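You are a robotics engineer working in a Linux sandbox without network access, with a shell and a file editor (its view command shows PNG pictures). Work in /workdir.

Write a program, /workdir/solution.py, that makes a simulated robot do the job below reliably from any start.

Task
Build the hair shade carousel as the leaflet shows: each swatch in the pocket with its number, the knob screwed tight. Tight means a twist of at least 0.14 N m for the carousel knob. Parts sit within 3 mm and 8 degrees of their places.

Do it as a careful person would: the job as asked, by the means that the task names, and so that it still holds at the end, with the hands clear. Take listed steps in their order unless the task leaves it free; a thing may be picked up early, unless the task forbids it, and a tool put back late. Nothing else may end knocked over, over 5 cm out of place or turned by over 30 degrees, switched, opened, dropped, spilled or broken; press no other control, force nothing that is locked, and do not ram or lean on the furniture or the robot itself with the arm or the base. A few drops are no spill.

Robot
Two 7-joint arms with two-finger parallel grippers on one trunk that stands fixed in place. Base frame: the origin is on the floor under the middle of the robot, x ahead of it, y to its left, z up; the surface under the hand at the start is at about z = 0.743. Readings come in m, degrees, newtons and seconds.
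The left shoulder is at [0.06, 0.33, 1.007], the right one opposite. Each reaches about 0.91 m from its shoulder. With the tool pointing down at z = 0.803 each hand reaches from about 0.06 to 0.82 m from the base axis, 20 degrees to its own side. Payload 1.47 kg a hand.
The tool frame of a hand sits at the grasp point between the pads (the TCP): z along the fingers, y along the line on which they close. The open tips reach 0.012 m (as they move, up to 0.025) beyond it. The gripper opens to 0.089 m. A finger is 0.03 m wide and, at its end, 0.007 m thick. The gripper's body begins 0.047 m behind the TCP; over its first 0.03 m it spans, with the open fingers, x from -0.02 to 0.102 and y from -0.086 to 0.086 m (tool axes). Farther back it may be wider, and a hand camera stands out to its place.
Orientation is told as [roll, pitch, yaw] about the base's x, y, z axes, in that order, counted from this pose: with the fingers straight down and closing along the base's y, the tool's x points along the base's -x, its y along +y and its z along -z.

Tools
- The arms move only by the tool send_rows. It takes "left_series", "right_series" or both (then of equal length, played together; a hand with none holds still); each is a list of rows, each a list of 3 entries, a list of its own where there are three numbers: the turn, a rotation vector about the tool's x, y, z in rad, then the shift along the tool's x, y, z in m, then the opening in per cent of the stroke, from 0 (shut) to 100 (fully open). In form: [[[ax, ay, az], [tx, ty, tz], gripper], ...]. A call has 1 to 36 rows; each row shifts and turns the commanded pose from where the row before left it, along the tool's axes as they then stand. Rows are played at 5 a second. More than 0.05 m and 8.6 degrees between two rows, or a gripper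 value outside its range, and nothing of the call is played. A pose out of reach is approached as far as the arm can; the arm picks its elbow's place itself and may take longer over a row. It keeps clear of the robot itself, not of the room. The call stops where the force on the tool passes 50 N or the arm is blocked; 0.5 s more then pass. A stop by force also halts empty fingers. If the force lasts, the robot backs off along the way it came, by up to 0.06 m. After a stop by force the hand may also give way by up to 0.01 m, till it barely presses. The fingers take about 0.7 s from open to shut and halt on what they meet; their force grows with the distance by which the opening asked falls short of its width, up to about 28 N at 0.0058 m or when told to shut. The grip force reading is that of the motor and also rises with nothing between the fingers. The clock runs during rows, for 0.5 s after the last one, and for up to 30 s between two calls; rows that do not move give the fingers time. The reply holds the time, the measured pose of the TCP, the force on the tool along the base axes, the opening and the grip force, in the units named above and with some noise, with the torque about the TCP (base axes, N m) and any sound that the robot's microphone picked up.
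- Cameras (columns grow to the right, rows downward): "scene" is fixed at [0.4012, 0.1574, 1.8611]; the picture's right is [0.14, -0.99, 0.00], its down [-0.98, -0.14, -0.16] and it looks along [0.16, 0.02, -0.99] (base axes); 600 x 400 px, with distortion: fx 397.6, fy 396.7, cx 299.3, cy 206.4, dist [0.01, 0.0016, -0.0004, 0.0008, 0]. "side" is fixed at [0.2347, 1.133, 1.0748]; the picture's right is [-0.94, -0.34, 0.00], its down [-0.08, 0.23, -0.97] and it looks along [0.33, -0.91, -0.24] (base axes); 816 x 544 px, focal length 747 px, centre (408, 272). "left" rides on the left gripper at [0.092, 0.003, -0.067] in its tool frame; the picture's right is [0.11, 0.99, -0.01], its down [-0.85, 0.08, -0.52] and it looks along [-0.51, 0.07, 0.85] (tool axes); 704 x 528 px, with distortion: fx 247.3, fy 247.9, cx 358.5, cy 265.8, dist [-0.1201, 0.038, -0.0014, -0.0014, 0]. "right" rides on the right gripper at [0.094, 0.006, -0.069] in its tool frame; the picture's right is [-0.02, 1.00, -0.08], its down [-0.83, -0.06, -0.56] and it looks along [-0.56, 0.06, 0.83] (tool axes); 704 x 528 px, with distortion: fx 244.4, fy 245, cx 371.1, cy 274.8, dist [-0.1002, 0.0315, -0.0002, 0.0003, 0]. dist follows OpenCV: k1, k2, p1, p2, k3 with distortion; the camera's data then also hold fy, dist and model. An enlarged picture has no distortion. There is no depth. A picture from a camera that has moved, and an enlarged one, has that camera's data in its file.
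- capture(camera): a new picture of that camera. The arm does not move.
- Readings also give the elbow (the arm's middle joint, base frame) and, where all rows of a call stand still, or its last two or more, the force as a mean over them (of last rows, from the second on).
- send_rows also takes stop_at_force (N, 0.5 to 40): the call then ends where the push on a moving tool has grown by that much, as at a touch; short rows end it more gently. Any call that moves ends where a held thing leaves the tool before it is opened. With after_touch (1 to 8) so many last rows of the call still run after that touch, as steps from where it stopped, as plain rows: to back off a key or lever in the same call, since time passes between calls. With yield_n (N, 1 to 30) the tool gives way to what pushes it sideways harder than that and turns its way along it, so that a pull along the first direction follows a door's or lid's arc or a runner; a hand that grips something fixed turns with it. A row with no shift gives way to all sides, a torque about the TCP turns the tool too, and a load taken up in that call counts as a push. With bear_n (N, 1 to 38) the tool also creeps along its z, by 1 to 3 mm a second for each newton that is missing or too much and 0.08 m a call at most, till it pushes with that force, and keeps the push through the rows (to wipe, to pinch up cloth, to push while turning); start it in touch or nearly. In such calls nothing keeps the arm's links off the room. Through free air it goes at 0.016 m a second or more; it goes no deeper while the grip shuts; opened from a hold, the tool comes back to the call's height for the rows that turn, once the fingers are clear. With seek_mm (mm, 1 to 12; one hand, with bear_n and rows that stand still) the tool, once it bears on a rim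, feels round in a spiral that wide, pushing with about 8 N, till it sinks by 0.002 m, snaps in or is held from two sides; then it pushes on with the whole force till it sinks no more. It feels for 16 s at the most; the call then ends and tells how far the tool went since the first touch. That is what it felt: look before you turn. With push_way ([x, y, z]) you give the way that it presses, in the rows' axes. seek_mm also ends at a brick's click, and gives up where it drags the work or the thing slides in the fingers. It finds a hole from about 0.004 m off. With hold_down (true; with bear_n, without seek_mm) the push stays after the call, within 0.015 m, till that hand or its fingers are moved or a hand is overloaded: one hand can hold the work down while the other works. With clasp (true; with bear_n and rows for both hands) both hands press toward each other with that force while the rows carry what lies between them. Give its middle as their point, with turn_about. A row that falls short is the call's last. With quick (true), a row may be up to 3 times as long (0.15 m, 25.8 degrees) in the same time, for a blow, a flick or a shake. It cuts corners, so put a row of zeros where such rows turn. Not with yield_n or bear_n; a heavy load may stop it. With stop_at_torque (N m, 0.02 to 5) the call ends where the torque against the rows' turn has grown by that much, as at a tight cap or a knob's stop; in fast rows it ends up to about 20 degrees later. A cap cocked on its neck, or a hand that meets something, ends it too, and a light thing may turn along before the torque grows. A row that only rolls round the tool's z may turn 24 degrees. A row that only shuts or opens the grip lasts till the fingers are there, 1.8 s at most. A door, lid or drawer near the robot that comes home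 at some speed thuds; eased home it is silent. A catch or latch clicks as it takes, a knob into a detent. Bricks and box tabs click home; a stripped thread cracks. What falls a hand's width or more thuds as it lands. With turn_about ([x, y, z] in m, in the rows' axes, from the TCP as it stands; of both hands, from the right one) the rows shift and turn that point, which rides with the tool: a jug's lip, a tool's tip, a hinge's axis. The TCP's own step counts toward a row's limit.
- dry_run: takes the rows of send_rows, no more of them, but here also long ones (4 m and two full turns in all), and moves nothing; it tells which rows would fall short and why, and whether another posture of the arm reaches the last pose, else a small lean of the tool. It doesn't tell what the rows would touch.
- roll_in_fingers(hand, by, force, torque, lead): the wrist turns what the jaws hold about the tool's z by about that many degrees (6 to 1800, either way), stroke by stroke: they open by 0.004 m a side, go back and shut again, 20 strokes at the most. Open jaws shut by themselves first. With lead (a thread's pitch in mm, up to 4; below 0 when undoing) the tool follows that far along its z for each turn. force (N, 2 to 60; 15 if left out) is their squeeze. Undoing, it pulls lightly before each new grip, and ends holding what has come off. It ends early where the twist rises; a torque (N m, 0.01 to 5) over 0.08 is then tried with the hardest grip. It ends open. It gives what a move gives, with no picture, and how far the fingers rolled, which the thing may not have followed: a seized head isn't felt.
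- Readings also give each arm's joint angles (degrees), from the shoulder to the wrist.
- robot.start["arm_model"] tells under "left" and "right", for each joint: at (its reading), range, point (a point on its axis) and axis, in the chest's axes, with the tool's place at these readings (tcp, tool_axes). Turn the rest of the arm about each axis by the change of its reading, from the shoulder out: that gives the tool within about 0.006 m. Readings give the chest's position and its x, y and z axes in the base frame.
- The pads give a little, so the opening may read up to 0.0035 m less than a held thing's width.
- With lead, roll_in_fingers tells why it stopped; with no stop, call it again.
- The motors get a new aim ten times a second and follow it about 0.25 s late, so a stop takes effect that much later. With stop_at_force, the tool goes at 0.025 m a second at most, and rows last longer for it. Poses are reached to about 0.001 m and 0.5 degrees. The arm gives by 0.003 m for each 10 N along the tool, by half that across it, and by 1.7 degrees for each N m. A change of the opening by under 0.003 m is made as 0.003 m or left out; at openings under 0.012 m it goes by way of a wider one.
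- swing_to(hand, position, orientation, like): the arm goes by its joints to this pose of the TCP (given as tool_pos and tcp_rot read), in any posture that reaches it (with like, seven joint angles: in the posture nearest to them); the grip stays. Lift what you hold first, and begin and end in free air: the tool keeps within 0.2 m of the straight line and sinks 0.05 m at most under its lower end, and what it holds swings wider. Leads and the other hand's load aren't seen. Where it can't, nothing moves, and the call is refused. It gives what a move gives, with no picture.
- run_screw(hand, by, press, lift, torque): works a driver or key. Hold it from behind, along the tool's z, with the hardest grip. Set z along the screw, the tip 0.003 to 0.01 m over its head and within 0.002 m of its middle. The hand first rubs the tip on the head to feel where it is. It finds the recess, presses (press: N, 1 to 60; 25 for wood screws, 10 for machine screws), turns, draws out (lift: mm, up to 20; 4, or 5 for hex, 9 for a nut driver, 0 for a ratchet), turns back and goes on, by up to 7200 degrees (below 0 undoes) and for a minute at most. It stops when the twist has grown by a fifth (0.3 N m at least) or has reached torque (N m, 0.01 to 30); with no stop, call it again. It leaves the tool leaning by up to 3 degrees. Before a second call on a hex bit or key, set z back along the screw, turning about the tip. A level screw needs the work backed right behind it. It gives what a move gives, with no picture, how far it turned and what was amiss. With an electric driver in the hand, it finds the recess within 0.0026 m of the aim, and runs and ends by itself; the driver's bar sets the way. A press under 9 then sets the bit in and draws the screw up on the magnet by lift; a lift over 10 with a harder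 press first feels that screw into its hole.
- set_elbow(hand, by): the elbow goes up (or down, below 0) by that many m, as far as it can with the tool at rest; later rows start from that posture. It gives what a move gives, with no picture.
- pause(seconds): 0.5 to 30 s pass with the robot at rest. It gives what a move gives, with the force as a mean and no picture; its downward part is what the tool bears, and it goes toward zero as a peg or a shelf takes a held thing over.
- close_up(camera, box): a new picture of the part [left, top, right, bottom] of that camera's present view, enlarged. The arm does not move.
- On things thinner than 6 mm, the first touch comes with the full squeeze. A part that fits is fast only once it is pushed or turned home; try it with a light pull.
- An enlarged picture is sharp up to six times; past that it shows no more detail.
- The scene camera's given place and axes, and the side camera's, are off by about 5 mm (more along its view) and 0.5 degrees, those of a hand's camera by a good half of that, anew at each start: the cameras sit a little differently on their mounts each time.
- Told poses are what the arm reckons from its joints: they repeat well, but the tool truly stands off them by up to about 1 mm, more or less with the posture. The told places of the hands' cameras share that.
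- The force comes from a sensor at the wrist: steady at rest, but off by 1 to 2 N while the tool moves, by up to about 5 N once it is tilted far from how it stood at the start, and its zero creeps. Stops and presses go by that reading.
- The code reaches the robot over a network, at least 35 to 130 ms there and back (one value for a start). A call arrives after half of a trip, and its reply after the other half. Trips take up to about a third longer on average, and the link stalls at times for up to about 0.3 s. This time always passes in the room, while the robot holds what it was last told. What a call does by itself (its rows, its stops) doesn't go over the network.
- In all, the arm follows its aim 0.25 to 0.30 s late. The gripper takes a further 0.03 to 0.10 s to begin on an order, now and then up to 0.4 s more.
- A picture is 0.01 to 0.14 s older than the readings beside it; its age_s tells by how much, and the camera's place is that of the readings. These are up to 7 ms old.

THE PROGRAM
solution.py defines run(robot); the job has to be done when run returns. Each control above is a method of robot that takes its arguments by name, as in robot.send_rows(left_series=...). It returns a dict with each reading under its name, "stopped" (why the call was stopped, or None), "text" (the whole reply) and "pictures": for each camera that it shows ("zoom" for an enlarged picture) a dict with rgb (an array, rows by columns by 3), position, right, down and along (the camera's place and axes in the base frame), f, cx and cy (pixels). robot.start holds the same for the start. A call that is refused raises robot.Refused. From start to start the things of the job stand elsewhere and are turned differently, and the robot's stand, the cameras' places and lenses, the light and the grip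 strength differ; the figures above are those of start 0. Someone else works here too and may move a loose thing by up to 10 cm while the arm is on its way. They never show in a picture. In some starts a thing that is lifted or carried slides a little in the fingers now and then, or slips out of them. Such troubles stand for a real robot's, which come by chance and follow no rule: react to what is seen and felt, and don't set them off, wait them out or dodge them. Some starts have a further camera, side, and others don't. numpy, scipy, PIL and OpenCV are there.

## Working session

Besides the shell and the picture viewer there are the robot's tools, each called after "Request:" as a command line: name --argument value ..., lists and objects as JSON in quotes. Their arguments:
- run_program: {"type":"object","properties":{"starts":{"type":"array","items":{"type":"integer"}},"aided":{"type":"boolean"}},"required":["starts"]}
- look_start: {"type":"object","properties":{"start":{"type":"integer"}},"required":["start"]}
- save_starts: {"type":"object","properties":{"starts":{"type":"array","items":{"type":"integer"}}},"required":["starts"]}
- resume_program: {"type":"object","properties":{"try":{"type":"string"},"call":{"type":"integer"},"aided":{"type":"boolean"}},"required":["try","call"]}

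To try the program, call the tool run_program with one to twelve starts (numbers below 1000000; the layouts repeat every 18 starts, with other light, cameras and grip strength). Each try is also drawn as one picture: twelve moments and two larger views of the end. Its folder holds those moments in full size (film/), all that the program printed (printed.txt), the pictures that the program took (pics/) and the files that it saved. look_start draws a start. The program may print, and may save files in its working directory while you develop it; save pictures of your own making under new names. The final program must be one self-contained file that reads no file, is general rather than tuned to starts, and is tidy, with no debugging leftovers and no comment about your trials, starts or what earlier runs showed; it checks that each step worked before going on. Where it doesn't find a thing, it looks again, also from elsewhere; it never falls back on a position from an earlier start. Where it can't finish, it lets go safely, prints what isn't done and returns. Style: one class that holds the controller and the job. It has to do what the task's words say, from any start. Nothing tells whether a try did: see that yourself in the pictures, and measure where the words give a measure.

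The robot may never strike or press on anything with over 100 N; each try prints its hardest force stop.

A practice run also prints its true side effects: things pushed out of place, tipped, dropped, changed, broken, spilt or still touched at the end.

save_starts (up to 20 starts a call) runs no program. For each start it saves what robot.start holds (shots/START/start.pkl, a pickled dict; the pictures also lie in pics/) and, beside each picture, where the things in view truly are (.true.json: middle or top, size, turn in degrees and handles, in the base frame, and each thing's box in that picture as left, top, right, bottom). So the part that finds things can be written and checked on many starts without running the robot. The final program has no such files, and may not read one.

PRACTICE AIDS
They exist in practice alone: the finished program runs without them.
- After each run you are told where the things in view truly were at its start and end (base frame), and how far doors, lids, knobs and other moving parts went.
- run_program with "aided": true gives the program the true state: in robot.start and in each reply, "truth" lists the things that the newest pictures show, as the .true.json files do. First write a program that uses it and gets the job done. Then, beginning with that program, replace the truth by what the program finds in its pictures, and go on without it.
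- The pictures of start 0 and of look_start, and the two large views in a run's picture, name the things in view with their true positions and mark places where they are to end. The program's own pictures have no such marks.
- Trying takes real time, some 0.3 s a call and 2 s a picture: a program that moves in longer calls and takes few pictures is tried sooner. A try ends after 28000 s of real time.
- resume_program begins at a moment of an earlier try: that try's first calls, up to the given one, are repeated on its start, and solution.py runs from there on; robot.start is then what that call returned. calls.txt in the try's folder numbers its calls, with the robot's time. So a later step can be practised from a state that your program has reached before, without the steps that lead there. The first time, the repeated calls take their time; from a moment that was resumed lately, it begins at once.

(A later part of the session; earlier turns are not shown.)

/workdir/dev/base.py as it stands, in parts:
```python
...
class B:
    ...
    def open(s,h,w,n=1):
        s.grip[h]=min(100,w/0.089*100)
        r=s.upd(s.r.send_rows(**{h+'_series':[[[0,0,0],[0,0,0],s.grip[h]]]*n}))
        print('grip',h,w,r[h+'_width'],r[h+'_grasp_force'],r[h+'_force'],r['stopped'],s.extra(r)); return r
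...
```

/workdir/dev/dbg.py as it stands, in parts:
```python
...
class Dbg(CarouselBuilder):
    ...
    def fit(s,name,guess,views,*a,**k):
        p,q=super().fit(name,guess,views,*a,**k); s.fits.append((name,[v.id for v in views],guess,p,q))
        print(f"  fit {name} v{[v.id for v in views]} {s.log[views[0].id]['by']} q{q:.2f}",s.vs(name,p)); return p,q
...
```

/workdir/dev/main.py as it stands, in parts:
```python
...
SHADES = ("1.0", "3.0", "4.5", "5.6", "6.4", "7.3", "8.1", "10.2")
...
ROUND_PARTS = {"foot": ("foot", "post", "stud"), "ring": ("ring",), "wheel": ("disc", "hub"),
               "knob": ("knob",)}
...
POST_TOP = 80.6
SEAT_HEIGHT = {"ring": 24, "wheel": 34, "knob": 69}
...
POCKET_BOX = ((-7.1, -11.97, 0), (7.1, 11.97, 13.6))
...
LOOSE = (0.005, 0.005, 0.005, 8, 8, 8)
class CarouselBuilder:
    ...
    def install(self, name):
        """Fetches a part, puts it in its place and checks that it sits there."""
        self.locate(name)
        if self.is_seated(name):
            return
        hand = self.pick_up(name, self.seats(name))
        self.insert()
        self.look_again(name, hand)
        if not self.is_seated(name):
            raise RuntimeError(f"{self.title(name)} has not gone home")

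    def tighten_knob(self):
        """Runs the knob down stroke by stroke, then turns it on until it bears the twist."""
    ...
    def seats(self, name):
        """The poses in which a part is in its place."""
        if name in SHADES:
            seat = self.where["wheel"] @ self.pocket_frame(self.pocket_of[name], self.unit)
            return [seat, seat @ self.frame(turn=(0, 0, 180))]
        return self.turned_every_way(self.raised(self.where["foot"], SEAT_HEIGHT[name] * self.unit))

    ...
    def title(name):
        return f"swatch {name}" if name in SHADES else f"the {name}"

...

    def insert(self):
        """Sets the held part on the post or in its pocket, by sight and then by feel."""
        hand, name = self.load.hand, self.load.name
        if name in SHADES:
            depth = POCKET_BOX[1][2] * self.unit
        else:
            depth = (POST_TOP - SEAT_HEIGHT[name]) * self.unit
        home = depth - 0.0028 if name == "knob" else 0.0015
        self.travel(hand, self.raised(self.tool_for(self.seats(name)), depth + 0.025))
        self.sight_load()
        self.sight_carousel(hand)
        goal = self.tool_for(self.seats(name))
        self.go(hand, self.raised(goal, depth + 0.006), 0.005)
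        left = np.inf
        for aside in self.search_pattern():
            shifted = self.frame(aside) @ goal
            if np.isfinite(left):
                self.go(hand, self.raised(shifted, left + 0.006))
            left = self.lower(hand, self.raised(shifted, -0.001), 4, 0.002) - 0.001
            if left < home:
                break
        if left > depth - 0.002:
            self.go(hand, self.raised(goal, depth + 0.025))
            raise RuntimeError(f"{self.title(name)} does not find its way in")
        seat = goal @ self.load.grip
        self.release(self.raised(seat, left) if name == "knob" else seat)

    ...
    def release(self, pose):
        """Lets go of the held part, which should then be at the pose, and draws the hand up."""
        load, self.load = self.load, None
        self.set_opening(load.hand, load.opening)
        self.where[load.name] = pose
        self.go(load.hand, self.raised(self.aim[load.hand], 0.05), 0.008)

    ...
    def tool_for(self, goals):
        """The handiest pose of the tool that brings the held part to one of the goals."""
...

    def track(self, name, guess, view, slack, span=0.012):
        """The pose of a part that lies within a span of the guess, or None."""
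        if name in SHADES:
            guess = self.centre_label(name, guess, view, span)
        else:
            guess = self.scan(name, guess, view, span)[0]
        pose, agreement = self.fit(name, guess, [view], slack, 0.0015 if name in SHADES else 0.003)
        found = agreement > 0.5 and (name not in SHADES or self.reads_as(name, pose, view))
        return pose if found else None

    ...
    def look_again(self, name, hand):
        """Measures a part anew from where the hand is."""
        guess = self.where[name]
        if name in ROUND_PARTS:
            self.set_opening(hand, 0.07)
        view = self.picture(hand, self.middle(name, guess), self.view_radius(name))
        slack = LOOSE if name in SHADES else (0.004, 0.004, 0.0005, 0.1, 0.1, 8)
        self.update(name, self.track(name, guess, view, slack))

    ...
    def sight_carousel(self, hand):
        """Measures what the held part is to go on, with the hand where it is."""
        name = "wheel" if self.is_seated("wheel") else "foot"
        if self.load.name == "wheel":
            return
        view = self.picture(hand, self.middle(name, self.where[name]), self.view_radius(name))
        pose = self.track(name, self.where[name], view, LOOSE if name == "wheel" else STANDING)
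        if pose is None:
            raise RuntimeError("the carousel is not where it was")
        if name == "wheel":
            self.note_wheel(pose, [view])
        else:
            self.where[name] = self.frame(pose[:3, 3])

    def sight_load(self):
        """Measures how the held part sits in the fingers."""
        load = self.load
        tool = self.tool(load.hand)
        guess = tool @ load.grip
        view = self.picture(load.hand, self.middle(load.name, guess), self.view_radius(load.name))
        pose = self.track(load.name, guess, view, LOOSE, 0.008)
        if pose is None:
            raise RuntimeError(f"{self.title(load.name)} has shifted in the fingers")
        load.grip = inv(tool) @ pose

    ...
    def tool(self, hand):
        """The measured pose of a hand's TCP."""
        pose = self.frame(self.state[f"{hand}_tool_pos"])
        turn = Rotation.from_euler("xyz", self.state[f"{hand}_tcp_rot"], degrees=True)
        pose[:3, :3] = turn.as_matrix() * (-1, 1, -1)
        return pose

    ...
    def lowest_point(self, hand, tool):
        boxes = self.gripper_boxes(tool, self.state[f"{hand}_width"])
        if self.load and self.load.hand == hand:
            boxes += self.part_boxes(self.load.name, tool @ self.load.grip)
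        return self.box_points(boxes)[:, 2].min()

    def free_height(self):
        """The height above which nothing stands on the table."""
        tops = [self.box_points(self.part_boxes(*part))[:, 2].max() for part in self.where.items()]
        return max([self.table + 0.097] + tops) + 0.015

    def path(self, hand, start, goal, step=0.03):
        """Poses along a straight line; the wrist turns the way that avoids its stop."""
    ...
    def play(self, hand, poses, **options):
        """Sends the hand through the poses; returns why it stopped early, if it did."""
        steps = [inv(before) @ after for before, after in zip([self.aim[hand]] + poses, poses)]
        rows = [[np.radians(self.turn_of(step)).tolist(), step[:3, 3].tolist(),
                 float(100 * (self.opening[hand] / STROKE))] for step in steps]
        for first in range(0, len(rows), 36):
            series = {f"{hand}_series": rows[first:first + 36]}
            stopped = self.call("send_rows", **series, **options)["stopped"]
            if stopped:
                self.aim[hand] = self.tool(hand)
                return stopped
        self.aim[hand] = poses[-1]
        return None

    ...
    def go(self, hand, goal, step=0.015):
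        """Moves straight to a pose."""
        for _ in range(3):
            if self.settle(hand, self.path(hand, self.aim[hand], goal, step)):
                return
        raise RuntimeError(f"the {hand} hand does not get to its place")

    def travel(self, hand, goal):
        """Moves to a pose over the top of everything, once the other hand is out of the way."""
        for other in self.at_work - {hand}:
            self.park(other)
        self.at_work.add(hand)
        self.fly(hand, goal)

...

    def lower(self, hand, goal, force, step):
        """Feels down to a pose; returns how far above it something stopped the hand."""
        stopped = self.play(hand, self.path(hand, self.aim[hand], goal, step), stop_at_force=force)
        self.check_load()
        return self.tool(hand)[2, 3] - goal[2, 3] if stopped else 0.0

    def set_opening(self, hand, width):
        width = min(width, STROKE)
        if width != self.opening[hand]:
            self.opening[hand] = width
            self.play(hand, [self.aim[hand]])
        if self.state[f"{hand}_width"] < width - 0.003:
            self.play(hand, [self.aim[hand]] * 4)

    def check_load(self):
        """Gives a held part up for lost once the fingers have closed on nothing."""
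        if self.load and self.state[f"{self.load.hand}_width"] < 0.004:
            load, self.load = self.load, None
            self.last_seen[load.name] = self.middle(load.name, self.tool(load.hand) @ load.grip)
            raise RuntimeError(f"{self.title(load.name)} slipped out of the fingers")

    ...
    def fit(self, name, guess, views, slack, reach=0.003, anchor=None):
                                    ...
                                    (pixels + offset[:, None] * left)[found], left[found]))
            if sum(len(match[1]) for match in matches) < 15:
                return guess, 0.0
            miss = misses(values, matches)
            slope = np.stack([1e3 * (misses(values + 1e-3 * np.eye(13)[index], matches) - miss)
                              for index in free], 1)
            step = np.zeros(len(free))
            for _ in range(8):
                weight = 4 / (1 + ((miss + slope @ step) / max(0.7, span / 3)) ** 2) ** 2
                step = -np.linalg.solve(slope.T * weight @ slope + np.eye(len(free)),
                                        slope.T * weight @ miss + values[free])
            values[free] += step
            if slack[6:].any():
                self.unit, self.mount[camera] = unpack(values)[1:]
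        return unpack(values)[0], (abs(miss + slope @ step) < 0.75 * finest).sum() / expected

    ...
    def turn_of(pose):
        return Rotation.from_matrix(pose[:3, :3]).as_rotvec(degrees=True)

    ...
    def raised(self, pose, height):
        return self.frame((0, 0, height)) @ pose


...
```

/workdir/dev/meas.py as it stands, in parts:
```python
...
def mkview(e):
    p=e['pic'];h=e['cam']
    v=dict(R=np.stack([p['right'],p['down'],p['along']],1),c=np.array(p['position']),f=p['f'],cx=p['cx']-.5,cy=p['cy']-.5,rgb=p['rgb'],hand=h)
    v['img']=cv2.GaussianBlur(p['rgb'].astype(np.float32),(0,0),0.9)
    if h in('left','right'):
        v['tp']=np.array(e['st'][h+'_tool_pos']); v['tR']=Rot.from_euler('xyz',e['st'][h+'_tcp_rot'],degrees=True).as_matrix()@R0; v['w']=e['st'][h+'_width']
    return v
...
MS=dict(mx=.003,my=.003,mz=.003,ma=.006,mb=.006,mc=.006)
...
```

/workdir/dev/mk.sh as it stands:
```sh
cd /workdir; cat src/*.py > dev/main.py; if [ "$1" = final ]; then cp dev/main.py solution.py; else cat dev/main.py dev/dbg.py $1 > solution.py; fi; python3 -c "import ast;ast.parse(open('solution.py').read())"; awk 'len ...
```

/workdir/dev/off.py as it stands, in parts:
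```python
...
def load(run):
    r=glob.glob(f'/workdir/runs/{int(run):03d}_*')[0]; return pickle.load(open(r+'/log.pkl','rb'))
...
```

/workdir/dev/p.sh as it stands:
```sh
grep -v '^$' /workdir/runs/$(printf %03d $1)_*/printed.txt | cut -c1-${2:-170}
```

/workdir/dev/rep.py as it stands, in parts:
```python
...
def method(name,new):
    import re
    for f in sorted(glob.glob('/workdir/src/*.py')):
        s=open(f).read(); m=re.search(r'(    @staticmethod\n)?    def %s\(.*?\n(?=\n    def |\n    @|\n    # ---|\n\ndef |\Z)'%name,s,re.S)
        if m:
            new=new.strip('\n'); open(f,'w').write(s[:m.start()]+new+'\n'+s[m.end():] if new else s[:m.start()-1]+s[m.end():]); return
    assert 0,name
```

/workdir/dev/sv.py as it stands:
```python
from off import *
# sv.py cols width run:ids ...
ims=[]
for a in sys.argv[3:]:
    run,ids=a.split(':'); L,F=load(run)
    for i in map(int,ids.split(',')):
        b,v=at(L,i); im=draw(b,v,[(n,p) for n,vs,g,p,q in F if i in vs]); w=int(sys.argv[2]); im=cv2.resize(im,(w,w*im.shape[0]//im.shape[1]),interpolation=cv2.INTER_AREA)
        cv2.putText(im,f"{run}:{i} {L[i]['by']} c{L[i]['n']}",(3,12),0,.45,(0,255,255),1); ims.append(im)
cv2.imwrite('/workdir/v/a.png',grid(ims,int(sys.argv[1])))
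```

```bash
cd /workdir && python3 - <<'E'
import sys; sys.path.insert(0,'dev'); from rep import *
method('insert','''
    def insert(self):
        """Sets the held part on the post or in its pocket, by sight and then by feel."""
        hand, name = self.load.hand, self.load.name
        depth = (POCKET_BOX[1][2] if name in SHADES else POST_TOP - SEAT_HEIGHT[name]) * self.unit
        entered = depth - 0.003
        home = {"ring": 0.003, "wheel": 0.003, "knob": entered}.get(name, depth / 2)
        self.travel(hand, self.raised(self.tool_for(self.seats(name)), depth + 0.025))
        for attempt in range(3):
            self.sight_load()
            self.sight_carousel(hand)
            goal = self.tool_for(self.seats(name))
            self.go(hand, self.raised(goal, depth + 0.006), 0.005)
            self.lower(hand, self.raised(goal, -0.001), 4, 0.002)
            for _ in range(attempt if name in SHADES else 3):
                if self.tool(hand)[2, 3] - goal[2, 3] > home:
                    self.feel_for_hole(hand)
            short = self.tool(hand)[2, 3] - goal[2, 3]
            if short < (home if attempt < 2 else entered):
                seat = goal @ self.load.grip
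                return self.release(self.raised(seat, short) if name == "knob" else seat)
            self.go(hand, self.raised(self.aim[hand], depth + 0.015 - short), 0.005)
        raise RuntimeError(f"{self.title(name)} does not find its way in")
''')
method('search_pattern','''
    def feel_for_hole(self, hand):
        down = -self.aim[hand][2, :3]
        self.play(hand, [self.aim[hand]] * 3, bear_n=5, seek_mm=3, push_way=down.tolist())
        self.aim[hand] = self.tool(hand)
        self.check_load()
''')
method('lower','''
    def lower(self, hand, goal, force, step):
        """Feels straight down to a pose; returns how far above it something stopped the hand."""
        short = 0.0
        if self.play(hand, self.path(hand, self.aim[hand], goal, step), stop_at_force=force):
            short = self.tool(hand)[2, 3] - goal[2, 3]
            self.aim[hand] = self.raised(goal, short)
        self.check_load()
        return short
''')
rep('''        pose = self.track(load.name, guess, view, LOOSE, 0.008)
''','''        slack = LOOSE if load.name in SHADES else (0.005, 0.003, 0.005, 0.2, 1.5, 8)
        pose = self.track(load.name, guess, view, slack, 0.008, tool)
''')
rep('def track(self, name, guess, view, slack, span=0.012):','def track(self, name, guess, view, slack, span=0.012, anchor=None):')
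rep('''        pose, agreement = self.fit(name, guess, [view], slack, 0.0015 if name in SHADES else 0.003)
''','''        reach = 0.001 if name in SHADES else 0.003
        pose, agreement = self.fit(name, guess, [view], slack, reach, anchor)
''')
rep('weight = 4 / (1 + ((miss + slope @ step) / max(0.7, span / 3)) ** 2) ** 2','weight = (4 / finest / (1 + (3 * (miss + slope @ step) / span) ** 2)) ** 2')
rep('''[[np.radians(self.turn_of(step)).tolist(), step[:3, 3].tolist(),''','''[[np.radians(self.turn_of(step)).round(8).tolist(), step[:3, 3].round(8).tolist(),''')
E
sh dev/mk.sh
```

```text
1401 dev/main.py
```

Request:
run_program --starts '[0]' --aided true

```text
start 0: the program ran to its end; ended at 387 s after 182 calls; force stops 0; side effects: none; picture: runs/014_start0/film.png
truly, at the start (base frame, m): carousel foot middle [0.56, 0.232, 0.781], turned 13.0 degrees; bearing ring middle [0.532, 0.614, 0.753], turned -144.0 degrees; shade wheel middle [0.672, 0.587, 0.764], turned -171.0 degrees; black hair swatch middle [0.599, -0.182, 0.786], turned 102.0 degrees; brown hair swatch middle [0.523, -0.051, 0.786], turned -75.0 degrees; purple hair swatch middle [0.61, -0.017, 0.786], turned 84.0 degrees; red hair swatch middle [0.564, -0.092, 0.786], turned 99.0 degrees; orange hair swatch middle [0.62, -0.114, 0.786], turned 122.0 degrees; gold hair swatch middle [0.681, -0.048, 0.786], turned 99.0 degrees; beige hair swatch middle [0.52, -0.144, 0.786], turned 95.0 degrees; cream hair swatch middle [0.727, -0.128, 0.786], turned 104.0 degrees; carousel knob middle [0.595, 0.495, 0.758], turned 15.0 degrees; swatch tray middle [0.615, -0.087, 0.752], turned -78.0 degrees
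truly, at the end (base frame, m): carousel foot middle [0.4, 0.133, 0.781], turned -16.0 degrees; bearing ring middle [0.399, 0.133, 0.77], turned 150.0 degrees; shade wheel middle [0.4, 0.133, 0.791], turned 150.0 degrees; black hair swatch middle [0.599, -0.182, 0.786], turned 102.0 degrees; brown hair swatch middle [0.523, -0.051, 0.786], turned -75.0 degrees; purple hair swatch middle [0.61, -0.017, 0.786], turned 84.0 degrees; red hair swatch middle [0.564, -0.092, 0.786], turned 99.0 degrees; orange hair swatch middle [0.62, -0.114, 0.786], turned 122.0 degrees; gold hair swatch middle [0.681, -0.048, 0.786], turned 99.0 degrees; beige hair swatch middle [0.52, -0.144, 0.786], turned 95.0 degrees; cream hair swatch middle [0.727, -0.128, 0.786], turned 104.0 degrees; carousel knob middle [0.595, 0.495, 0.758], turned 15.0 degrees
```

```bash
cd /workdir; sh dev/p.sh 14 130 | grep -v "^  stop.*force on the tool ch" | sed -n 15,110p
```

```text
STEP install ring call 43 t 107.0 cpu 26
  scan ring v15 0.63 [532.6 613.4 746.5] tilt 0.0 ERR [ 0.6 -0.6 -1.7] ttilt 0
  fit ring v[16, 17] measure q1.00 [532.2 613.6 748.6] tilt 0.0 ERR [ 0.2 -0.4  0.4] ttilt 0
  plan ring left spin 0 lean 0 [-0. -0. 26.]
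  fit ring v[18] look_again q1.00 [533.  614.4 749.4] tilt 0.0 ERR [1.  0.4 1.2] ttilt 0
  lower 58 left 0.0 F [-0.2, -0.6, 0.7] w 0.0465
  fit ring v[19] sight_load q1.00 [404.2 131.7 844.7] tilt 2.1 ERR [ 0.3 -0.4  0.5] ttilt 1
  fit foot v[20] sight_carousel q0.93 [404.7 130.7 743.9] tilt 0.4 ERR [ 1.  -0.4  0.7] ttilt 0
  lower 66 left 9.2 F [0.4, -0.6, -0.6] w 0.034
  stop 67 stopped in row 3 (left hand): it sank and bears again, or is held from two sides; the comm
  fit ring v[21] look_again q0.91 [402.5 130.2 767.3] tilt 0.0 ERR [ 0.5 -0.8  2.2] ttilt 0
STEP install wheel call 71 t 164.2 cpu 30
  plan wheel left spin 0 lean 0 [ 0.  -0.  35.8]
  fit wheel v[22] look_again q0.72 [672.4 587.3 749. ] tilt 0.2 ERR [0.4 0.4 0.9] ttilt 0
  lower 77 left 0.0 F [0.3, -0.5, 0.8] w 0.0439
  fit wheel v[23] sight_load q0.71 [405.3 131.4 844. ] tilt 0.1 ERR [0.3 0.4 0.9] ttilt 0
  lower 84 left 43.5 F [0.0, 0.0, -2.1] w 0.0323
  stop 85 stopped in row 3 (left hand): it sank and bears again, or is held from two sides; the comm
  fit wheel v[24] look_again q0.72 [401.2 131.2 775.7] tilt 0.2 ERR [ 0.2 -0.8  0.6] ttilt 0
Setback: the wheel has not gone home
  plan wheel left spin 0 lean 0 [-0.  -0.  35.8]
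  fit wheel v[25] look_again q0.72 [401.5 131.3 775.8] tilt 0.2 ERR [ 0.5 -0.7  0.7] ttilt 0
  lower 95 left 0.0 F [0.0, -0.2, 0.3] w 0.0439
  fit wheel v[26] sight_load q0.75 [404.9 130.7 844.4] tilt 0.2 ERR [-0.  -0.3  1.3] ttilt 0
  lower 102 left 44.0 F [0.0, -0.6, -1.4] w 0.0314
  stop 103 stopped in row 3 (left hand): it sank and bears again, or is held from two sides; the comm
  fit wheel v[27] look_again q0.76 [401.3 131.4 775.8] tilt 0.2 ERR [ 0.4 -0.6  0.7] ttilt 0
Setback: the wheel has not gone home
  plan wheel left spin 0 lean 0 [-0.  -0.  35.8]
  fit wheel v[28] look_again q0.73 [401.2 131.4 775.7] tilt 0.2 ERR [ 0.3 -0.6  0.6] ttilt 0
  lower 113 left 0.0 F [0.0, -0.7, 0.8] w 0.0436
  fit wheel v[29] sight_load q0.72 [405.9 131.5 843.6] tilt 0.3 ERR [ 1.  -0.5  0.5] ttilt 0
  lower 120 left 45.1 F [0.6, -0.4, -1.3] w 0.0314
  stop 121 stopped in row 3 (left hand): it sank and bears again, or is held from two sides; the comm
  fit wheel v[30] look_again q0.75 [400.3 131.2 775.6] tilt 0.2 ERR [ 0.4 -0.8  0.6] ttilt 0
Setback: the wheel has not gone home
  plan wheel left spin 0 lean 0 [-0.  -0.  35.8]
  fit wheel v[31] look_again q0.73 [400.6 131.5 775.9] tilt 0.2 ERR [ 0.7 -0.5  0.8] ttilt 0
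  lower 132 left 0.0 F [0.5, 0.1, 0.0] w 0.0436
  fit wheel v[32] sight_load q0.74 [405.4 131.2 844. ] tilt 0.1 ERR [0.4 0.2 0.9] ttilt 0
  lower 139 left 44.5 F [0.2, -0.1, -1.5] w 0.0307
  stop 140 stopped in row 3 (left hand): it sank and bears again, or is held from two sides; the comm
  fit wheel v[33] look_again q0.75 [400.1 132.1 776. ] tilt 0.2 ERR [0.1 0.1 0.9] ttilt 0
Setback: the wheel has not gone home
  plan wheel left spin 0 lean 0 [-0.  -0.  35.8]
  fit wheel v[34] look_again q0.73 [400.3 131.9 775.8] tilt 0.2 ERR [ 0.3 -0.1  0.7] ttilt 0
  lower 150 left 0.0 F [0.3, -0.6, 1.1] w 0.0436
  fit wheel v[35] sight_load q0.73 [404.4 130.9 844.1] tilt 0.1 ERR [ 0.4 -0.1  1. ] ttilt 0
  lower 157 left 44.7 F [0.1, -0.3, -1.2] w 0.0307
  stop 158 stopped in row 3 (left hand): it sank and bears again, or is held from two sides; the comm
  fit wheel v[36] look_again q0.75 [399.6 132.3 775.6] tilt 0.2 ERR [-0.4 -0.7  0.5] ttilt 0
Setback: the wheel has not gone home
  plan wheel left spin 0 lean 0 [-0.  -0.  35.8]
  fit wheel v[37] look_again q0.74 [399.7 132.3 775.7] tilt 0.2 ERR [-0.2 -0.7  0.6] ttilt 0
  lower 168 left 0.0 F [0.4, 0.0, 0.7] w 0.0436
  fit wheel v[38] sight_load q0.71 [405.8 130.6 843.8] tilt 0.1 ERR [ 0.8 -0.4  0.7] ttilt 0
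  lower 175 left 45.2 F [-0.3, -0.4, -1.3] w 0.0314
  stop 176 stopped in row 3 (left hand): it sank and bears again, or is held from two sides; the comm
  fit wheel v[39] look_again q0.75 [399.6 132.8 775.6] tilt 0.2 ERR [-0.3 -0.2  0.6] ttilt 0
Setback: the wheel has not gone home
STEP clear_hands call 181 t 380.8 cpu 42
Not done: the wheel is not in its place; the knob is not in its place; swatch 1.0 is not in its place; swatch 3.0 is not in its pl
```

```bash
cd /workdir && python3 - <<'E'
import sys; sys.path.insert(0,'dev'); from rep import *
rep('''        self.insert()
        self.look_again(name, hand)
''','''        self.insert()
        self.set_opening(hand, 0.07)
        self.sight_carousel(hand)
        if name != "wheel":
            self.look_again(name, hand)
''')
rep('''        if self.load.name == "wheel":
            return
''','')
rep('''            self.sight_load()
            self.sight_carousel(hand)
''','''            self.sight_load()
            if name != "wheel":
                self.sight_carousel(hand)
''')
rep('''        if name in ROUND_PARTS:
            self.set_opening(hand, 0.07)
''','')
rep('''        self.go(load.hand, self.raised(self.aim[load.hand], 0.05), 0.008)''','''        rise = self.free_height() - self.lowest_point(load.hand, self.aim[load.hand])
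        self.go(load.hand, self.raised(self.aim[load.hand], rise), 0.008)''')
E
sh dev/mk.sh
```

```text
1402 dev/main.py
```

Request:
run_program --starts '[0]' --aided true

```text
start 0: the program ran to its end; ended at 1156 s after 539 calls; force stops 0; side effects: none; picture: runs/015_start0/film.png
truly, at the start (base frame, m): carousel foot middle [0.56, 0.232, 0.781], turned 13.0 degrees; bearing ring middle [0.532, 0.614, 0.753], turned -144.0 degrees; shade wheel middle [0.672, 0.587, 0.764], turned -171.0 degrees; black hair swatch middle [0.599, -0.182, 0.786], turned 102.0 degrees; brown hair swatch middle [0.523, -0.051, 0.786], turned -75.0 degrees; purple hair swatch middle [0.61, -0.017, 0.786], turned 84.0 degrees; red hair swatch middle [0.564, -0.092, 0.786], turned 99.0 degrees; orange hair swatch middle [0.62, -0.114, 0.786], turned 122.0 degrees; gold hair swatch middle [0.681, -0.048, 0.786], turned 99.0 degrees; beige hair swatch middle [0.52, -0.144, 0.786], turned 95.0 degrees; cream hair swatch middle [0.727, -0.128, 0.786], turned 104.0 degrees; carousel knob middle [0.595, 0.495, 0.758], turned 15.0 degrees; swatch tray middle [0.615, -0.087, 0.752], turned -78.0 degrees
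truly, at the end (base frame, m): carousel foot middle [0.4, 0.128, 0.781], turned -19.0 degrees; bearing ring middle [0.4, 0.128, 0.77], turned 151.0 degrees; shade wheel middle [0.399, 0.128, 0.791], turned 159.0 degrees; black hair swatch middle [0.42, 0.182, 0.819], turned 159.0 degrees; brown hair swatch middle [0.376, 0.181, 0.819], turned 24.0 degrees; purple hair swatch middle [0.345, 0.148, 0.819], turned 69.0 degrees; red hair swatch middle [0.345, 0.104, 0.819], turned 114.0 degrees; orange hair swatch middle [0.379, 0.074, 0.819], turned 159.0 degrees; gold hair swatch middle [0.423, 0.075, 0.819], turned -156.0 degrees; beige hair swatch middle [0.454, 0.108, 0.819], turned 69.0 degrees; cream hair swatch middle [0.452, 0.152, 0.819], turned 113.0 degrees; carousel knob middle [0.4, 0.128, 0.818], turned -125.0 degrees; swatch tray middle [0.615, -0.087, 0.752], turned -78.0 degrees
```

```bash
cd /workdir; sh dev/p.sh 15 130 | grep -v "^  stop.*force on the tool ch" | sed -n 27,120p
```

```text
  plan wheel left spin 0 lean 0 [ 0.  -0.  35.8]
  fit wheel v[23] look_again q0.74 [672.1 587.8 748.7] tilt 0.2 ERR [0.2 0.8 0.7] ttilt 0
  lower 77 left 0.0 F [0.0, -0.4, 0.2] w 0.0439
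  fit wheel v[24] sight_load q0.66 [402.9 128.7 844.7] tilt 0.2 ERR [-0.1 -0.2  0.6] ttilt 0
  lower 84 left 26.8 F [-0.1, -0.4, -2.1] w 0.0323
  stop 85 stopped in row 3 (left hand): it sank and bears again, or is held from two sides; the comm
  fit wheel v[25] sight_carousel q0.75 [399.8 128.2 775.4] tilt 0.2 ERR [-0.1  0.3  0.3] ttilt 0
STEP install knob call 89 t 201.6 cpu 30
  scan knob v27 0.92 [595.1 494.2 746.5] tilt 0.0 ERR [ 0.1 -0.8 -1.2] ttilt 0
  fit knob v[28, 29] measure q0.99 [595.2 495.  749.1] tilt 0.0 ERR [ 0.2 -0.   1.4] ttilt 0
  plan knob left spin 0 lean 0 [ 0.  -0.  28.5]
  fit knob v[30] look_again q1.00 [595.1 495.5 749.2] tilt 0.0 ERR [0.1 0.5 1.5] ttilt 0
  lower 105 left 0.0 F [0.4, -0.1, 0.7] w 0.0409
  fit knob v[31] sight_load q0.94 [400.6 127.8 844.8] tilt 0.2 ERR [ 0.5 -0.2  1.1] ttilt 0
  fit wheel v[32] sight_carousel q0.68 [399.9 128.1 776. ] tilt 0.2 ERR [-0.   0.1  0.9] ttilt 0
  lower 113 left 12.4 F [0.7, -0.1, 0.8] w 0.0297
  stop 114 stopped in row 3 (left hand): it sank and bears again, or is held from two sides; the comm
  fit wheel v[33] sight_carousel q0.74 [399.8 127.8 775.9] tilt 0.2 ERR [-0.1 -0.2  0.8] ttilt 0
  fit knob v[34] look_again q1.00 [400.6 127.7 815.4] tilt 0.0 ERR [ 0.6 -0.3  1.7] ttilt 0
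STEP tighten_knob call 119 t 252.4 cpu 35
  lower 122 left 0.0 F [-0.1, -0.6, 0.5] w 0.0409
  stop 165 stopped in row 20 (left hand): the torque grew by the amount asked; the commanded pose is 
  twist 0.26 steps 6 28.3
  fit knob v[35, 36] measure q0.99 [399.9 127.9 808.3] tilt 0.0 ERR [-0.1 -0.1  0.6] ttilt 0
  scan wheel v37 0.43 [399.8 127.8 775.9] tilt 0.2 ERR [-0.1 -0.2  0.8] ttilt 0
  fit wheel v[37] measure_carousel q0.86 [399.1 127.9 775.3] tilt 0.2 ERR [-0.9 -0.   0.2] ttilt 0
STEP calibrate_other_hand call 183 t 419.9 cpu 37
  fit wheel v[38, 39, 40, 41, 42, 43] calibrate q0.82 [399.7 128.1 774.6] tilt 0.1 ERR [-0.3  0.  -0.5] ttilt 0
  fit wheel v[38, 39, 40, 41, 42, 43] calibrate q0.82 [399.7 128.1 774.6] tilt 0.1 ERR [-0.3  0.  -0.5] ttilt 0
  cal right 0.935 [0.187, 0.187, 0.032] [-2.4  1.7 -4.2] [0.04, -0.15, -0.07] [2, 3, 4, 5, 6, 7, 0, 1]
STEP install 1.0 call 196 t 449.6 cpu 39
  fit 4.5 v[45] survey_swatches q0.92 [606.5 -17.7 750.4] tilt 0.0 ERR [-3.4 -0.7  2.7] ttilt 0
  fit 3.0 v[45] survey_swatches q0.93 [520.8 -51.5 750.7] tilt 0.1 ERR [-2.2 -0.6  3. ] ttilt 0
  fit 5.6 v[45] survey_swatches q0.94 [560.  -91.4 752.8] tilt 0.1 ERR [-4.1  0.7  5.1] ttilt 0
  fit 7.3 v[45] survey_swatches q0.93 [677.  -47.5 750.5] tilt 0.1 ERR [-4.   0.4  2.9] ttilt 0
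  fit 8.1 v[45] survey_swatches q0.93 [ 517.9 -143.4  750.5] tilt 0.1 ERR [-2.1  0.6  2.9] ttilt 0
  fit 1.0 v[45] survey_swatches q0.90 [ 597.1 -180.6  750.1] tilt 0.1 ERR [-1.9  1.4  2.5] ttilt 0
  fit 10.2 v[45] survey_swatches q0.89 [ 721.8 -126.7  751.3] tilt 0.0 ERR [-5.2  1.3  3.6] ttilt 0
  fit 10.2 v[46] survey_swatches q0.86 [ 723.3 -125.7  750.7] tilt 0.1 ERR [-3.7  2.4  3. ] ttilt 0
  fit 10.2 v[46] survey_swatches q0.60 [546.8 -67.4 770.5] tilt 91.3 ERR [-142.4   67.3  -16.3] ttilt 0
  fit 10.2 v[47] survey_swatches q0.91 [ 724.2 -129.5  751.5] tilt 0.0 ERR [-2.9 -1.5  3.8] ttilt 0
  fit 6.4 v[47] survey_swatches q0.94 [ 618.9 -115.4  750.4] tilt 0.1 ERR [-1.1 -1.3  2.7] ttilt 0
  plan 1.0 right spin -4 lean 0 [-0. -0. 61.]
  fit 1.0 v[48] look_again q0.98 [ 599.4 -181.8  747.9] tilt 0.1 ERR [0.5 0.2 0.2] ttilt 0
  lower 213 left 0.0 F [0.1, 0.3, -0.1] w 0.0307
  fit 1.0 v[49] sight_load q0.98 [427.9 176.4 818.9] tilt 0.1 ERR [-0.1  0.4  0.3] ttilt 0
  fit wheel v[50] sight_carousel q0.61 [399.8 127.8 774.6] tilt 0.1 ERR [-0.2 -0.2 -0.5] ttilt 0
  lower 221 left 12.5 F [1.1, 1.6, 1.5] w 0.0241
  fit 1.0 v[51] sight_load q0.99 [428.6 176.8 806.9] tilt 1.4 ERR [ 0.3 -0.1  0.2] ttilt 2
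  fit wheel v[52] sight_carousel q0.62 [400.2 127.6 774.5] tilt 0.2 ERR [ 0.2 -0.4 -0.6] ttilt 0
  lower 226 left 0.0 F [0.6, 0.0, 3.3] w 0.0241
  fit wheel v[53] sight_carousel q0.69 [400.  127.7 774.4] tilt 0.2 ERR [-0.  -0.3 -0.7] ttilt 0
  fit 1.0 v[54] look_again q0.99 [429.3 178.1 781.1] tilt 0.7 ERR [0.2 0.7 0.4] ttilt 1
Setback: swatch 1.0 has not gone home
  plan 1.0 right spin 6 lean 1 [-0. -0. 61.]
  fit 1.0 v[55] look_again q0.99 [429.2 177.9 781. ] tilt 0.6 ERR [-0.   0.5  0.4] ttilt 1
  lower 237 left 0.0 F [0.0, -0.1, 0.2] w 0.0307
  fit 1.0 v[56] sight_load q0.99 [427.5 175.5 818.1] tilt 0.4 ERR [0.6 0.2 0.4] ttilt 0
  fit wheel v[57] sight_carousel q0.60 [400.1 127.6 774.4] tilt 0.1 ERR [ 0.1 -0.4 -0.7] ttilt 0
  lower 245 left 0.0 F [0.7, 0.3, 1.8] w 0.0241
  fit wheel v[58] sight_carousel q0.69 [399.8 127.6 774.5] tilt 0.1 ERR [-0.2 -0.5 -0.6] ttilt 0
  fit 1.0 v[59] look_again q1.00 [429.2 178.3 781.3] tilt 2.7 ERR [0.3 0.7 0.6] ttilt 3
Setback: swatch 1.0 has not gone home
  plan 1.0 right spin 6 lean 3 [-0.  0. 61.]
  fit 1.0 v[60] look_again q0.99 [429.2 178.2 781.2] tilt 2.8 ERR [0.3 0.5 0.5] ttilt 3
  lower 256 left 0.0 F [0.2, 0.1, 0.1] w 0.0307
  fit 1.0 v[61] sight_load q0.99 [427.6 175.5 817.2] tilt 0.4 ERR [0.5 0.3 0.6] ttilt 0
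  fit wheel v[62] sight_carousel q0.62 [400.  127.6 774.6] tilt 0.1 ERR [-0.  -0.5 -0.5] ttilt 0
  lower 264 left 11.8 F [0.4, 0.2, -0.1] w 0.0241
  fit 1.0 v[63] sight_load q0.98 [428.3 177.1 808.6] tilt 1.8 ERR [0.7 0.1 0.9] ttilt 2
  fit wheel v[64] sight_carousel q0.60 [400.1 127.7 774.6] tilt 0.1 ERR [ 0.1 -0.3 -0.5] ttilt 0
  lower 269 left 11.3 F [0.5, 0.1, 0.0] w 0.0241
  fit wheel v[65] sight_carousel q0.69 [400.  127.4 774.5] tilt 0.2 ERR [ 0.1 -0.7 -0.6] ttilt 0
  fit 1.0 v[66] look_again q0.98 [429.1 177.6 781. ] tilt 0.4 ERR [ 0.3 -0.2  0.3] ttilt 0
STEP install 3.0 call 276 t 607.9 cpu 53
  plan 3.0 right spin -15 lean 0 [-7.  0. 68.]
  fit 3.0 v[67] look_again q0.98 [523.3 -51.5 748.1] tilt 0.2 ERR [ 0.5 -0.6  0.4] ttilt 0
  lower 282 left 0.0 F [0.1, -0.3, 0.4] w 0.0307
  fit 3.0 v[68] sight_load q0.99 [385.2 181.  818.5] tilt 0.9 ERR [-0.2  0.2  0.9] ttilt 1
  fit wheel v[69] sight_carousel q0.65 [400.2 128.  774.5] tilt 0.2 ERR [ 0.3 -0.  -0.6] ttilt 0
  lower 290 left 11.6 F [0.2, -0.3, 0.1] w 0.0244
  fit 3.0 v[70] sight_load q0.98 [384.4 183.8 808.7] tilt 2.5 ERR [-0.   0.3 -0. ] ttilt 3
  fit wheel v[71] sight_carousel q0.65 [400.2 127.8 774.3] tilt 0.2 ERR [ 0.2 -0.2 -0.8] ttilt 0
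  lower 295 left 13.3 F [0.3, 0.2, 1.1] w 0.0244
  stop 296 stopped in row 3 (right hand): it sank and bears again, or is held from two sides; the com
  fit wheel v[72] sight_carousel q0.72 [400.7 128.  774.2] tilt 0.3 ERR [ 0.8 -0.1 -0.9] ttilt 0
  fit 3.0 v[73] look_again q1.00 [385.7 184.4 780.9] tilt 0.1 ERR [-0.2  0.5  0.2] ttilt 0
Setback: swatch 3.0 has not gone home
  plan 3.0 left spin -52 lean 0 [-7. -0. 68.]
  fit 3.0 v[74] look_again q0.99 [385.8 183.5 781.6] tilt 0.5 ERR [ 0.1 -0.6  0.9] ttilt 0
  lower 309 left 0.0 F [-0.5, -0.1, 0.4] w 0.0307
  fit 3.0 v[75] sight_load q0.98 [386.7 180.8 818.1] tilt 1.5 ERR [ 0.7 -1.2  1.4] ttilt 1
  fit wheel v[76] sight_carousel q0.81 [399.9 127.6 775.4] tilt 0.2 ERR [-0.1 -0.4  0.3] ttilt 0
  lower 317 left 0.0 F [-0.2, 0.7, 1.5] w 0.0244
```

```bash
cd /workdir && python3 dev/sv.py 2 700 15:49,50,53,54
```

```text
(no output)
```

View /workdir/v/a.png

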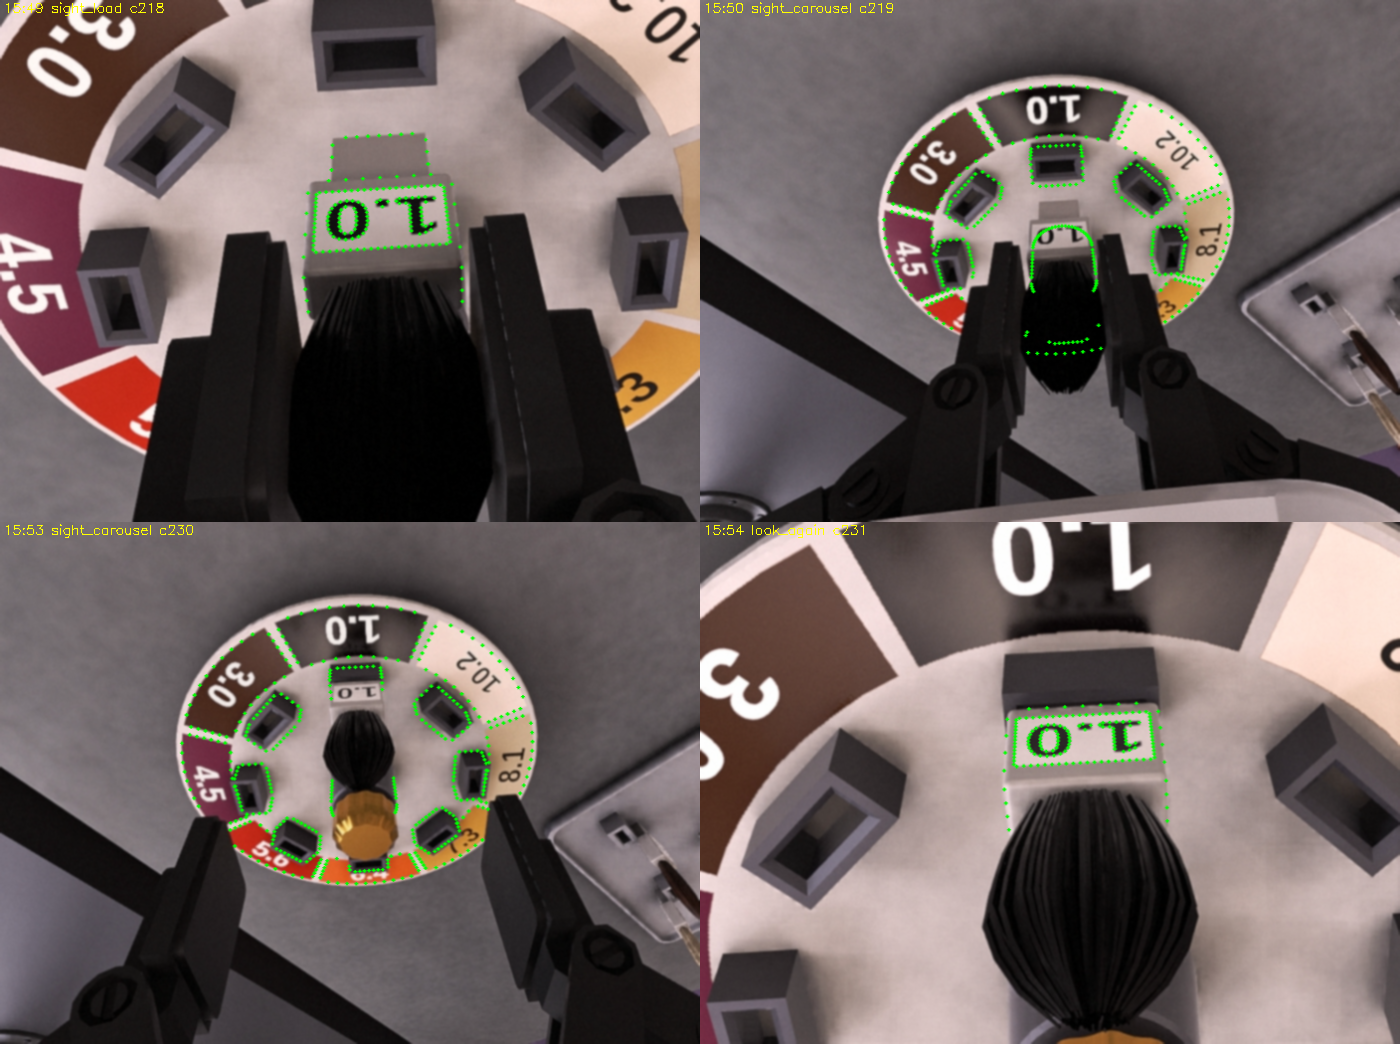

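```bash
cd /workdir && cat > dev/t4.py <<'E'
from meas import *
import json
for run,k,ids in(('005_start9',1.065,(0,2,4,6,8)),('006_start0',.9375,(5,6,7,8,9))):
    L=pickle.load(open(f'runs/{run}/log.pkl','rb')); t=[t for t in L[ids[0]]['truth'] if 'wheel' in t['name']][0]
    V=[mkview(L[i]) for i in ids]
    x=dict(x=t['centre'][0],y=t['centre'][1],z=t['foot_top_z'][0],a=np.radians(t['yaw']+270),k=k,ro=96.62,ri=72.14,zd=6.2,gap=1.955,gap2=2.665,tw=0,rp=60.5,pw=11.97,pt=7.1,zp=19.8,rb=6.2,zh=34,rh=17,ch=1.24,**{k:0 for k in MS})
    x=fit(V,wheel,x,{**dict(x=.002,y=.002,z=.002,a=.03,rp=2),**MS},(20,12,8,5,3))
    x=fit(V,wheel,x,{**{k:1 for k in 'ro ri rp pw pt zp zh rh'.split()},**dict(x=.002,y=.002,z=.002,a=.03),**MS},(5,3,2,2))
for s in range(18):
    T={}
    for f in __import__('glob').glob(f'shots/{s}/pics/*.true.json'):
        J=json.load(open(f)); J=J if isinstance(J,list) else [v for v in J.values() if isinstance(v,list)][0]
        for t in J: T[t['name'].split()[1]]=t['size']
    print(s,*[(k,[int(round(1000*a)) for a in T[k]]) for k in('wheel','foot','ring','knob','hair') if k in T])
E
python3 dev/t4.py | cut -c1-200; sh dev/p.sh 15 130 | grep -v "^  stop.*force on the tool ch" | tail -22
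```

```text
n [385, 386, 386, 381, 392] med [0.31, 0.25, 0.15, 0.21, 0.23]
x=0.71721±1e-05 y=0.48844±1e-05 z=0.74003±7e-05 a=7.0059±0.0004 rp=62.018±0.02 mx=-0.00093873±8e-05 my=-0.0025624±9e-05 mz=0.0022901±7e-05 ma=0.0058131±0.0003 mb=0.002994±0.0003 mc=-0.0049016±0.0003
n [383, 385, 383, 375, 391] med [0.26, 0.19, 0.11, 0.15, 0.18]
ro=96.07±0.1 ri=71.748±0.08 rp=61.467±0.07 pw=11.909±0.02 pt=6.7743±0.02 zp=19.8±0.1 zh=34.187±0.2 rh=16.884±0.04 x=0.7172±1e-05 y=0.48849±1e-05 z=0.74095±0.0002 a=7.006±0.0004 mx=-0.0013339±0.0001 my
n [367, 362, 353, 366, 373] med [0.18, 0.16, 0.24, 0.24, 0.18]
x=0.41909±1e-05 y=0.15161±1e-05 z=0.77506±6e-05 a=1.5905±0.0004 rp=62.008±0.02 mx=0.0010391±6e-05 my=-0.0033515±5e-05 mz=-0.0052331±6e-05 ma=0.0014144±0.0002 mb=0.00043128±0.0002 mc=-0.0027949±0.0003
n [366, 360, 343, 358, 371] med [0.14, 0.13, 0.15, 0.17, 0.13]
ro=96.539±0.07 ri=72.072±0.06 rp=61.773±0.05 pw=12±0.02 pt=6.8459±0.02 zp=19.645±0.1 zh=34.605±0.4 rh=17.949±0.04 x=0.41909±1e-05 y=0.15162±1e-05 z=0.77523±0.0001 a=1.5905±0.0004 mx=0.00096431±0.0001 
0 ('wheel', [187, 187, 32]) ('foot', [116, 116, 76]) ('ring', [35, 34, 9]) ('knob', [30, 30, 21]) ('hair', [25, 9, 77])
1 ('wheel', [187, 187, 32]) ('foot', [116, 116, 76]) ('ring', [35, 34, 9]) ('knob', [30, 30, 21]) ('hair', [25, 9, 77])
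2 ('wheel', [197, 197, 33]) ('foot', [122, 122, 80]) ('ring', [37, 36, 10]) ('knob', [32, 32, 22]) ('hair', [26, 10, 81])
3 ('wheel', [207, 207, 35]) ('foot', [128, 128, 84]) ('ring', [39, 37, 10]) ('knob', [33, 33, 23]) ('hair', [27, 10, 85])
4 ('wheel', [202, 202, 34]) ('foot', [125, 125, 82]) ('ring', [38, 37, 10]) ('knob', [32, 32, 22]) ('hair', [27, 10, 83])
5 ('wheel', [201, 201, 34]) ('foot', [125, 125, 81]) ('ring', [38, 36, 10]) ('knob', [32, 32, 22]) ('hair', [27, 10, 82])
6 ('wheel', [204, 204, 35]) ('foot', [126, 126, 82]) ('ring', [39, 37, 10]) ('knob', [33, 33, 22]) ('hair', [27, 10, 83])
7 ('wheel', [211, 211, 36]) ('foot', [131, 131, 86]) ('ring', [40, 38, 11]) ('knob', [34, 34, 23]) ('hair', [28, 11, 87])
8 ('wheel', [193, 193, 33]) ('foot', [120, 120, 78]) ('ring', [37, 35, 10]) ('knob', [31, 31, 21]) ('hair', [26, 10, 79])
9 ('wheel', [213, 213, 36]) ('foot', [132, 132, 86]) ('ring', [40, 39, 11]) ('knob', [34, 34, 23]) ('hair', [28, 11, 87])
10 ('wheel', [185, 185, 31]) ('foot', [115, 115, 75]) ('ring', [35, 33, 9]) ('knob', [30, 30, 20]) ('hair', [24, 9, 76])
11 ('wheel', [195, 195, 33]) ('foot', [121, 121, 79]) ('ring', [37, 35, 10]) ('knob', [31, 31, 21]) ('hair', [26, 10, 80])
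12 ('wheel', [211, 211, 36]) ('foot', [131, 131, 86]) ('ring', [40, 38, 11]) ('knob', [34, 34, 23]) ('hair', [28, 11, 87])
13 ('wheel', [212, 212, 36]) ('foot', [132, 132, 86]) ('ring', [40, 38, 11]) ('knob', [34, 34, 23]) ('hair', [28, 11, 87])
14 ('wheel', [205, 205, 35]) ('foot', [127, 127, 83]) ('ring', [39, 37, 10]) ('knob', [33, 33, 23]) ('hair', [27, 10, 84])
15 ('wheel', [195, 195, 33]) ('foot', [121, 121, 79]) ('ring', [37, 35, 10]) ('knob', [31, 31, 21]) ('hair', [26, 10, 80])
16 ('wheel', [198, 198, 34]) ('foot', [123, 123, 80]) ('ring', [38, 36, 10]) ('knob', [32, 32, 22]) ('hair', [26, 10, 81])
17 ('wheel', [212, 212, 36]) ('foot', [131, 131, 86]) ('ring', [40, 38, 11]) ('knob', [34, 34, 23]) ('hair', [28, 11, 87])
  fit 10.2 v[124] sight_load q0.97 [451.6 149.8 819. ] tilt 0.7 ERR [0.7 0.2 0.3] ttilt 1
  fit wheel v[125] sight_carousel q0.68 [400.  128.  774.7] tilt 0.1 ERR [ 0.  -0.  -0.4] ttilt 0
  lower 499 left 12.0 F [1.6, 0.7, 1.5] w 0.0244
  fit 10.2 v[126] sight_load q0.98 [451.9 150.5 807.4] tilt 1.0 ERR [0.4 0.1 0.7] ttilt 1
  fit wheel v[127] sight_carousel q0.65 [399.8 127.8 774.7] tilt 0.1 ERR [-0.2 -0.2 -0.4] ttilt 0
  lower 504 left 11.4 F [0.6, -0.1, 0.9] w 0.0244
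  fit wheel v[128] sight_carousel q0.69 [399.9 127.3 774.6] tilt 0.1 ERR [-0.1 -0.7 -0.5] ttilt 0
  fit 10.2 v[129] look_again q0.99 [452.9 151.7 781.2] tilt 0.1 ERR [ 0.8 -0.3  0.5] ttilt 0
Setback: swatch 10.2 has not gone home
  plan 10.2 left spin 50 lean 0 [-7.  0. 68.]
  fit 10.2 v[130] look_again q0.99 [452.2 152.  781.7] tilt 0.5 ERR [0.3 0.3 1. ] ttilt 0
  lower 519 left 0.0 F [-0.1, -0.3, 0.9] w 0.0307
  fit 10.2 v[131] sight_load q0.97 [450.3 150.  818.1] tilt 0.9 ERR [0.  0.5 0.5] ttilt 1
  fit wheel v[132] sight_carousel q0.59 [399.3 128.4 775.7] tilt 0.5 ERR [-0.6  0.5  0.6] ttilt 0
  lower 527 left 11.9 F [1.5, 0.1, 1.0] w 0.0244
  fit 10.2 v[133] sight_load q0.96 [451.2 151.8 809.1] tilt 0.7 ERR [-0.3  0.8  1.4] ttilt 1
  fit wheel v[134] sight_carousel q0.59 [399.2 128.2 775.7] tilt 0.4 ERR [-0.7  0.3  0.6] ttilt 0
  lower 532 left 11.1 F [-0.2, -0.6, 1.3] w 0.0244
  fit wheel v[135] sight_carousel q0.70 [399.4 128.5 775.9] tilt 0.2 ERR [0.4 0.6 0.7] ttilt 0
  fit 10.2 v[136] look_again q0.98 [452.  152.3 781.7] tilt 0.5 ERR [0.2 0.6 1. ] ttilt 0
STEP inspect call 539 t 1155.2 cpu 82
ABORT picture limit
```

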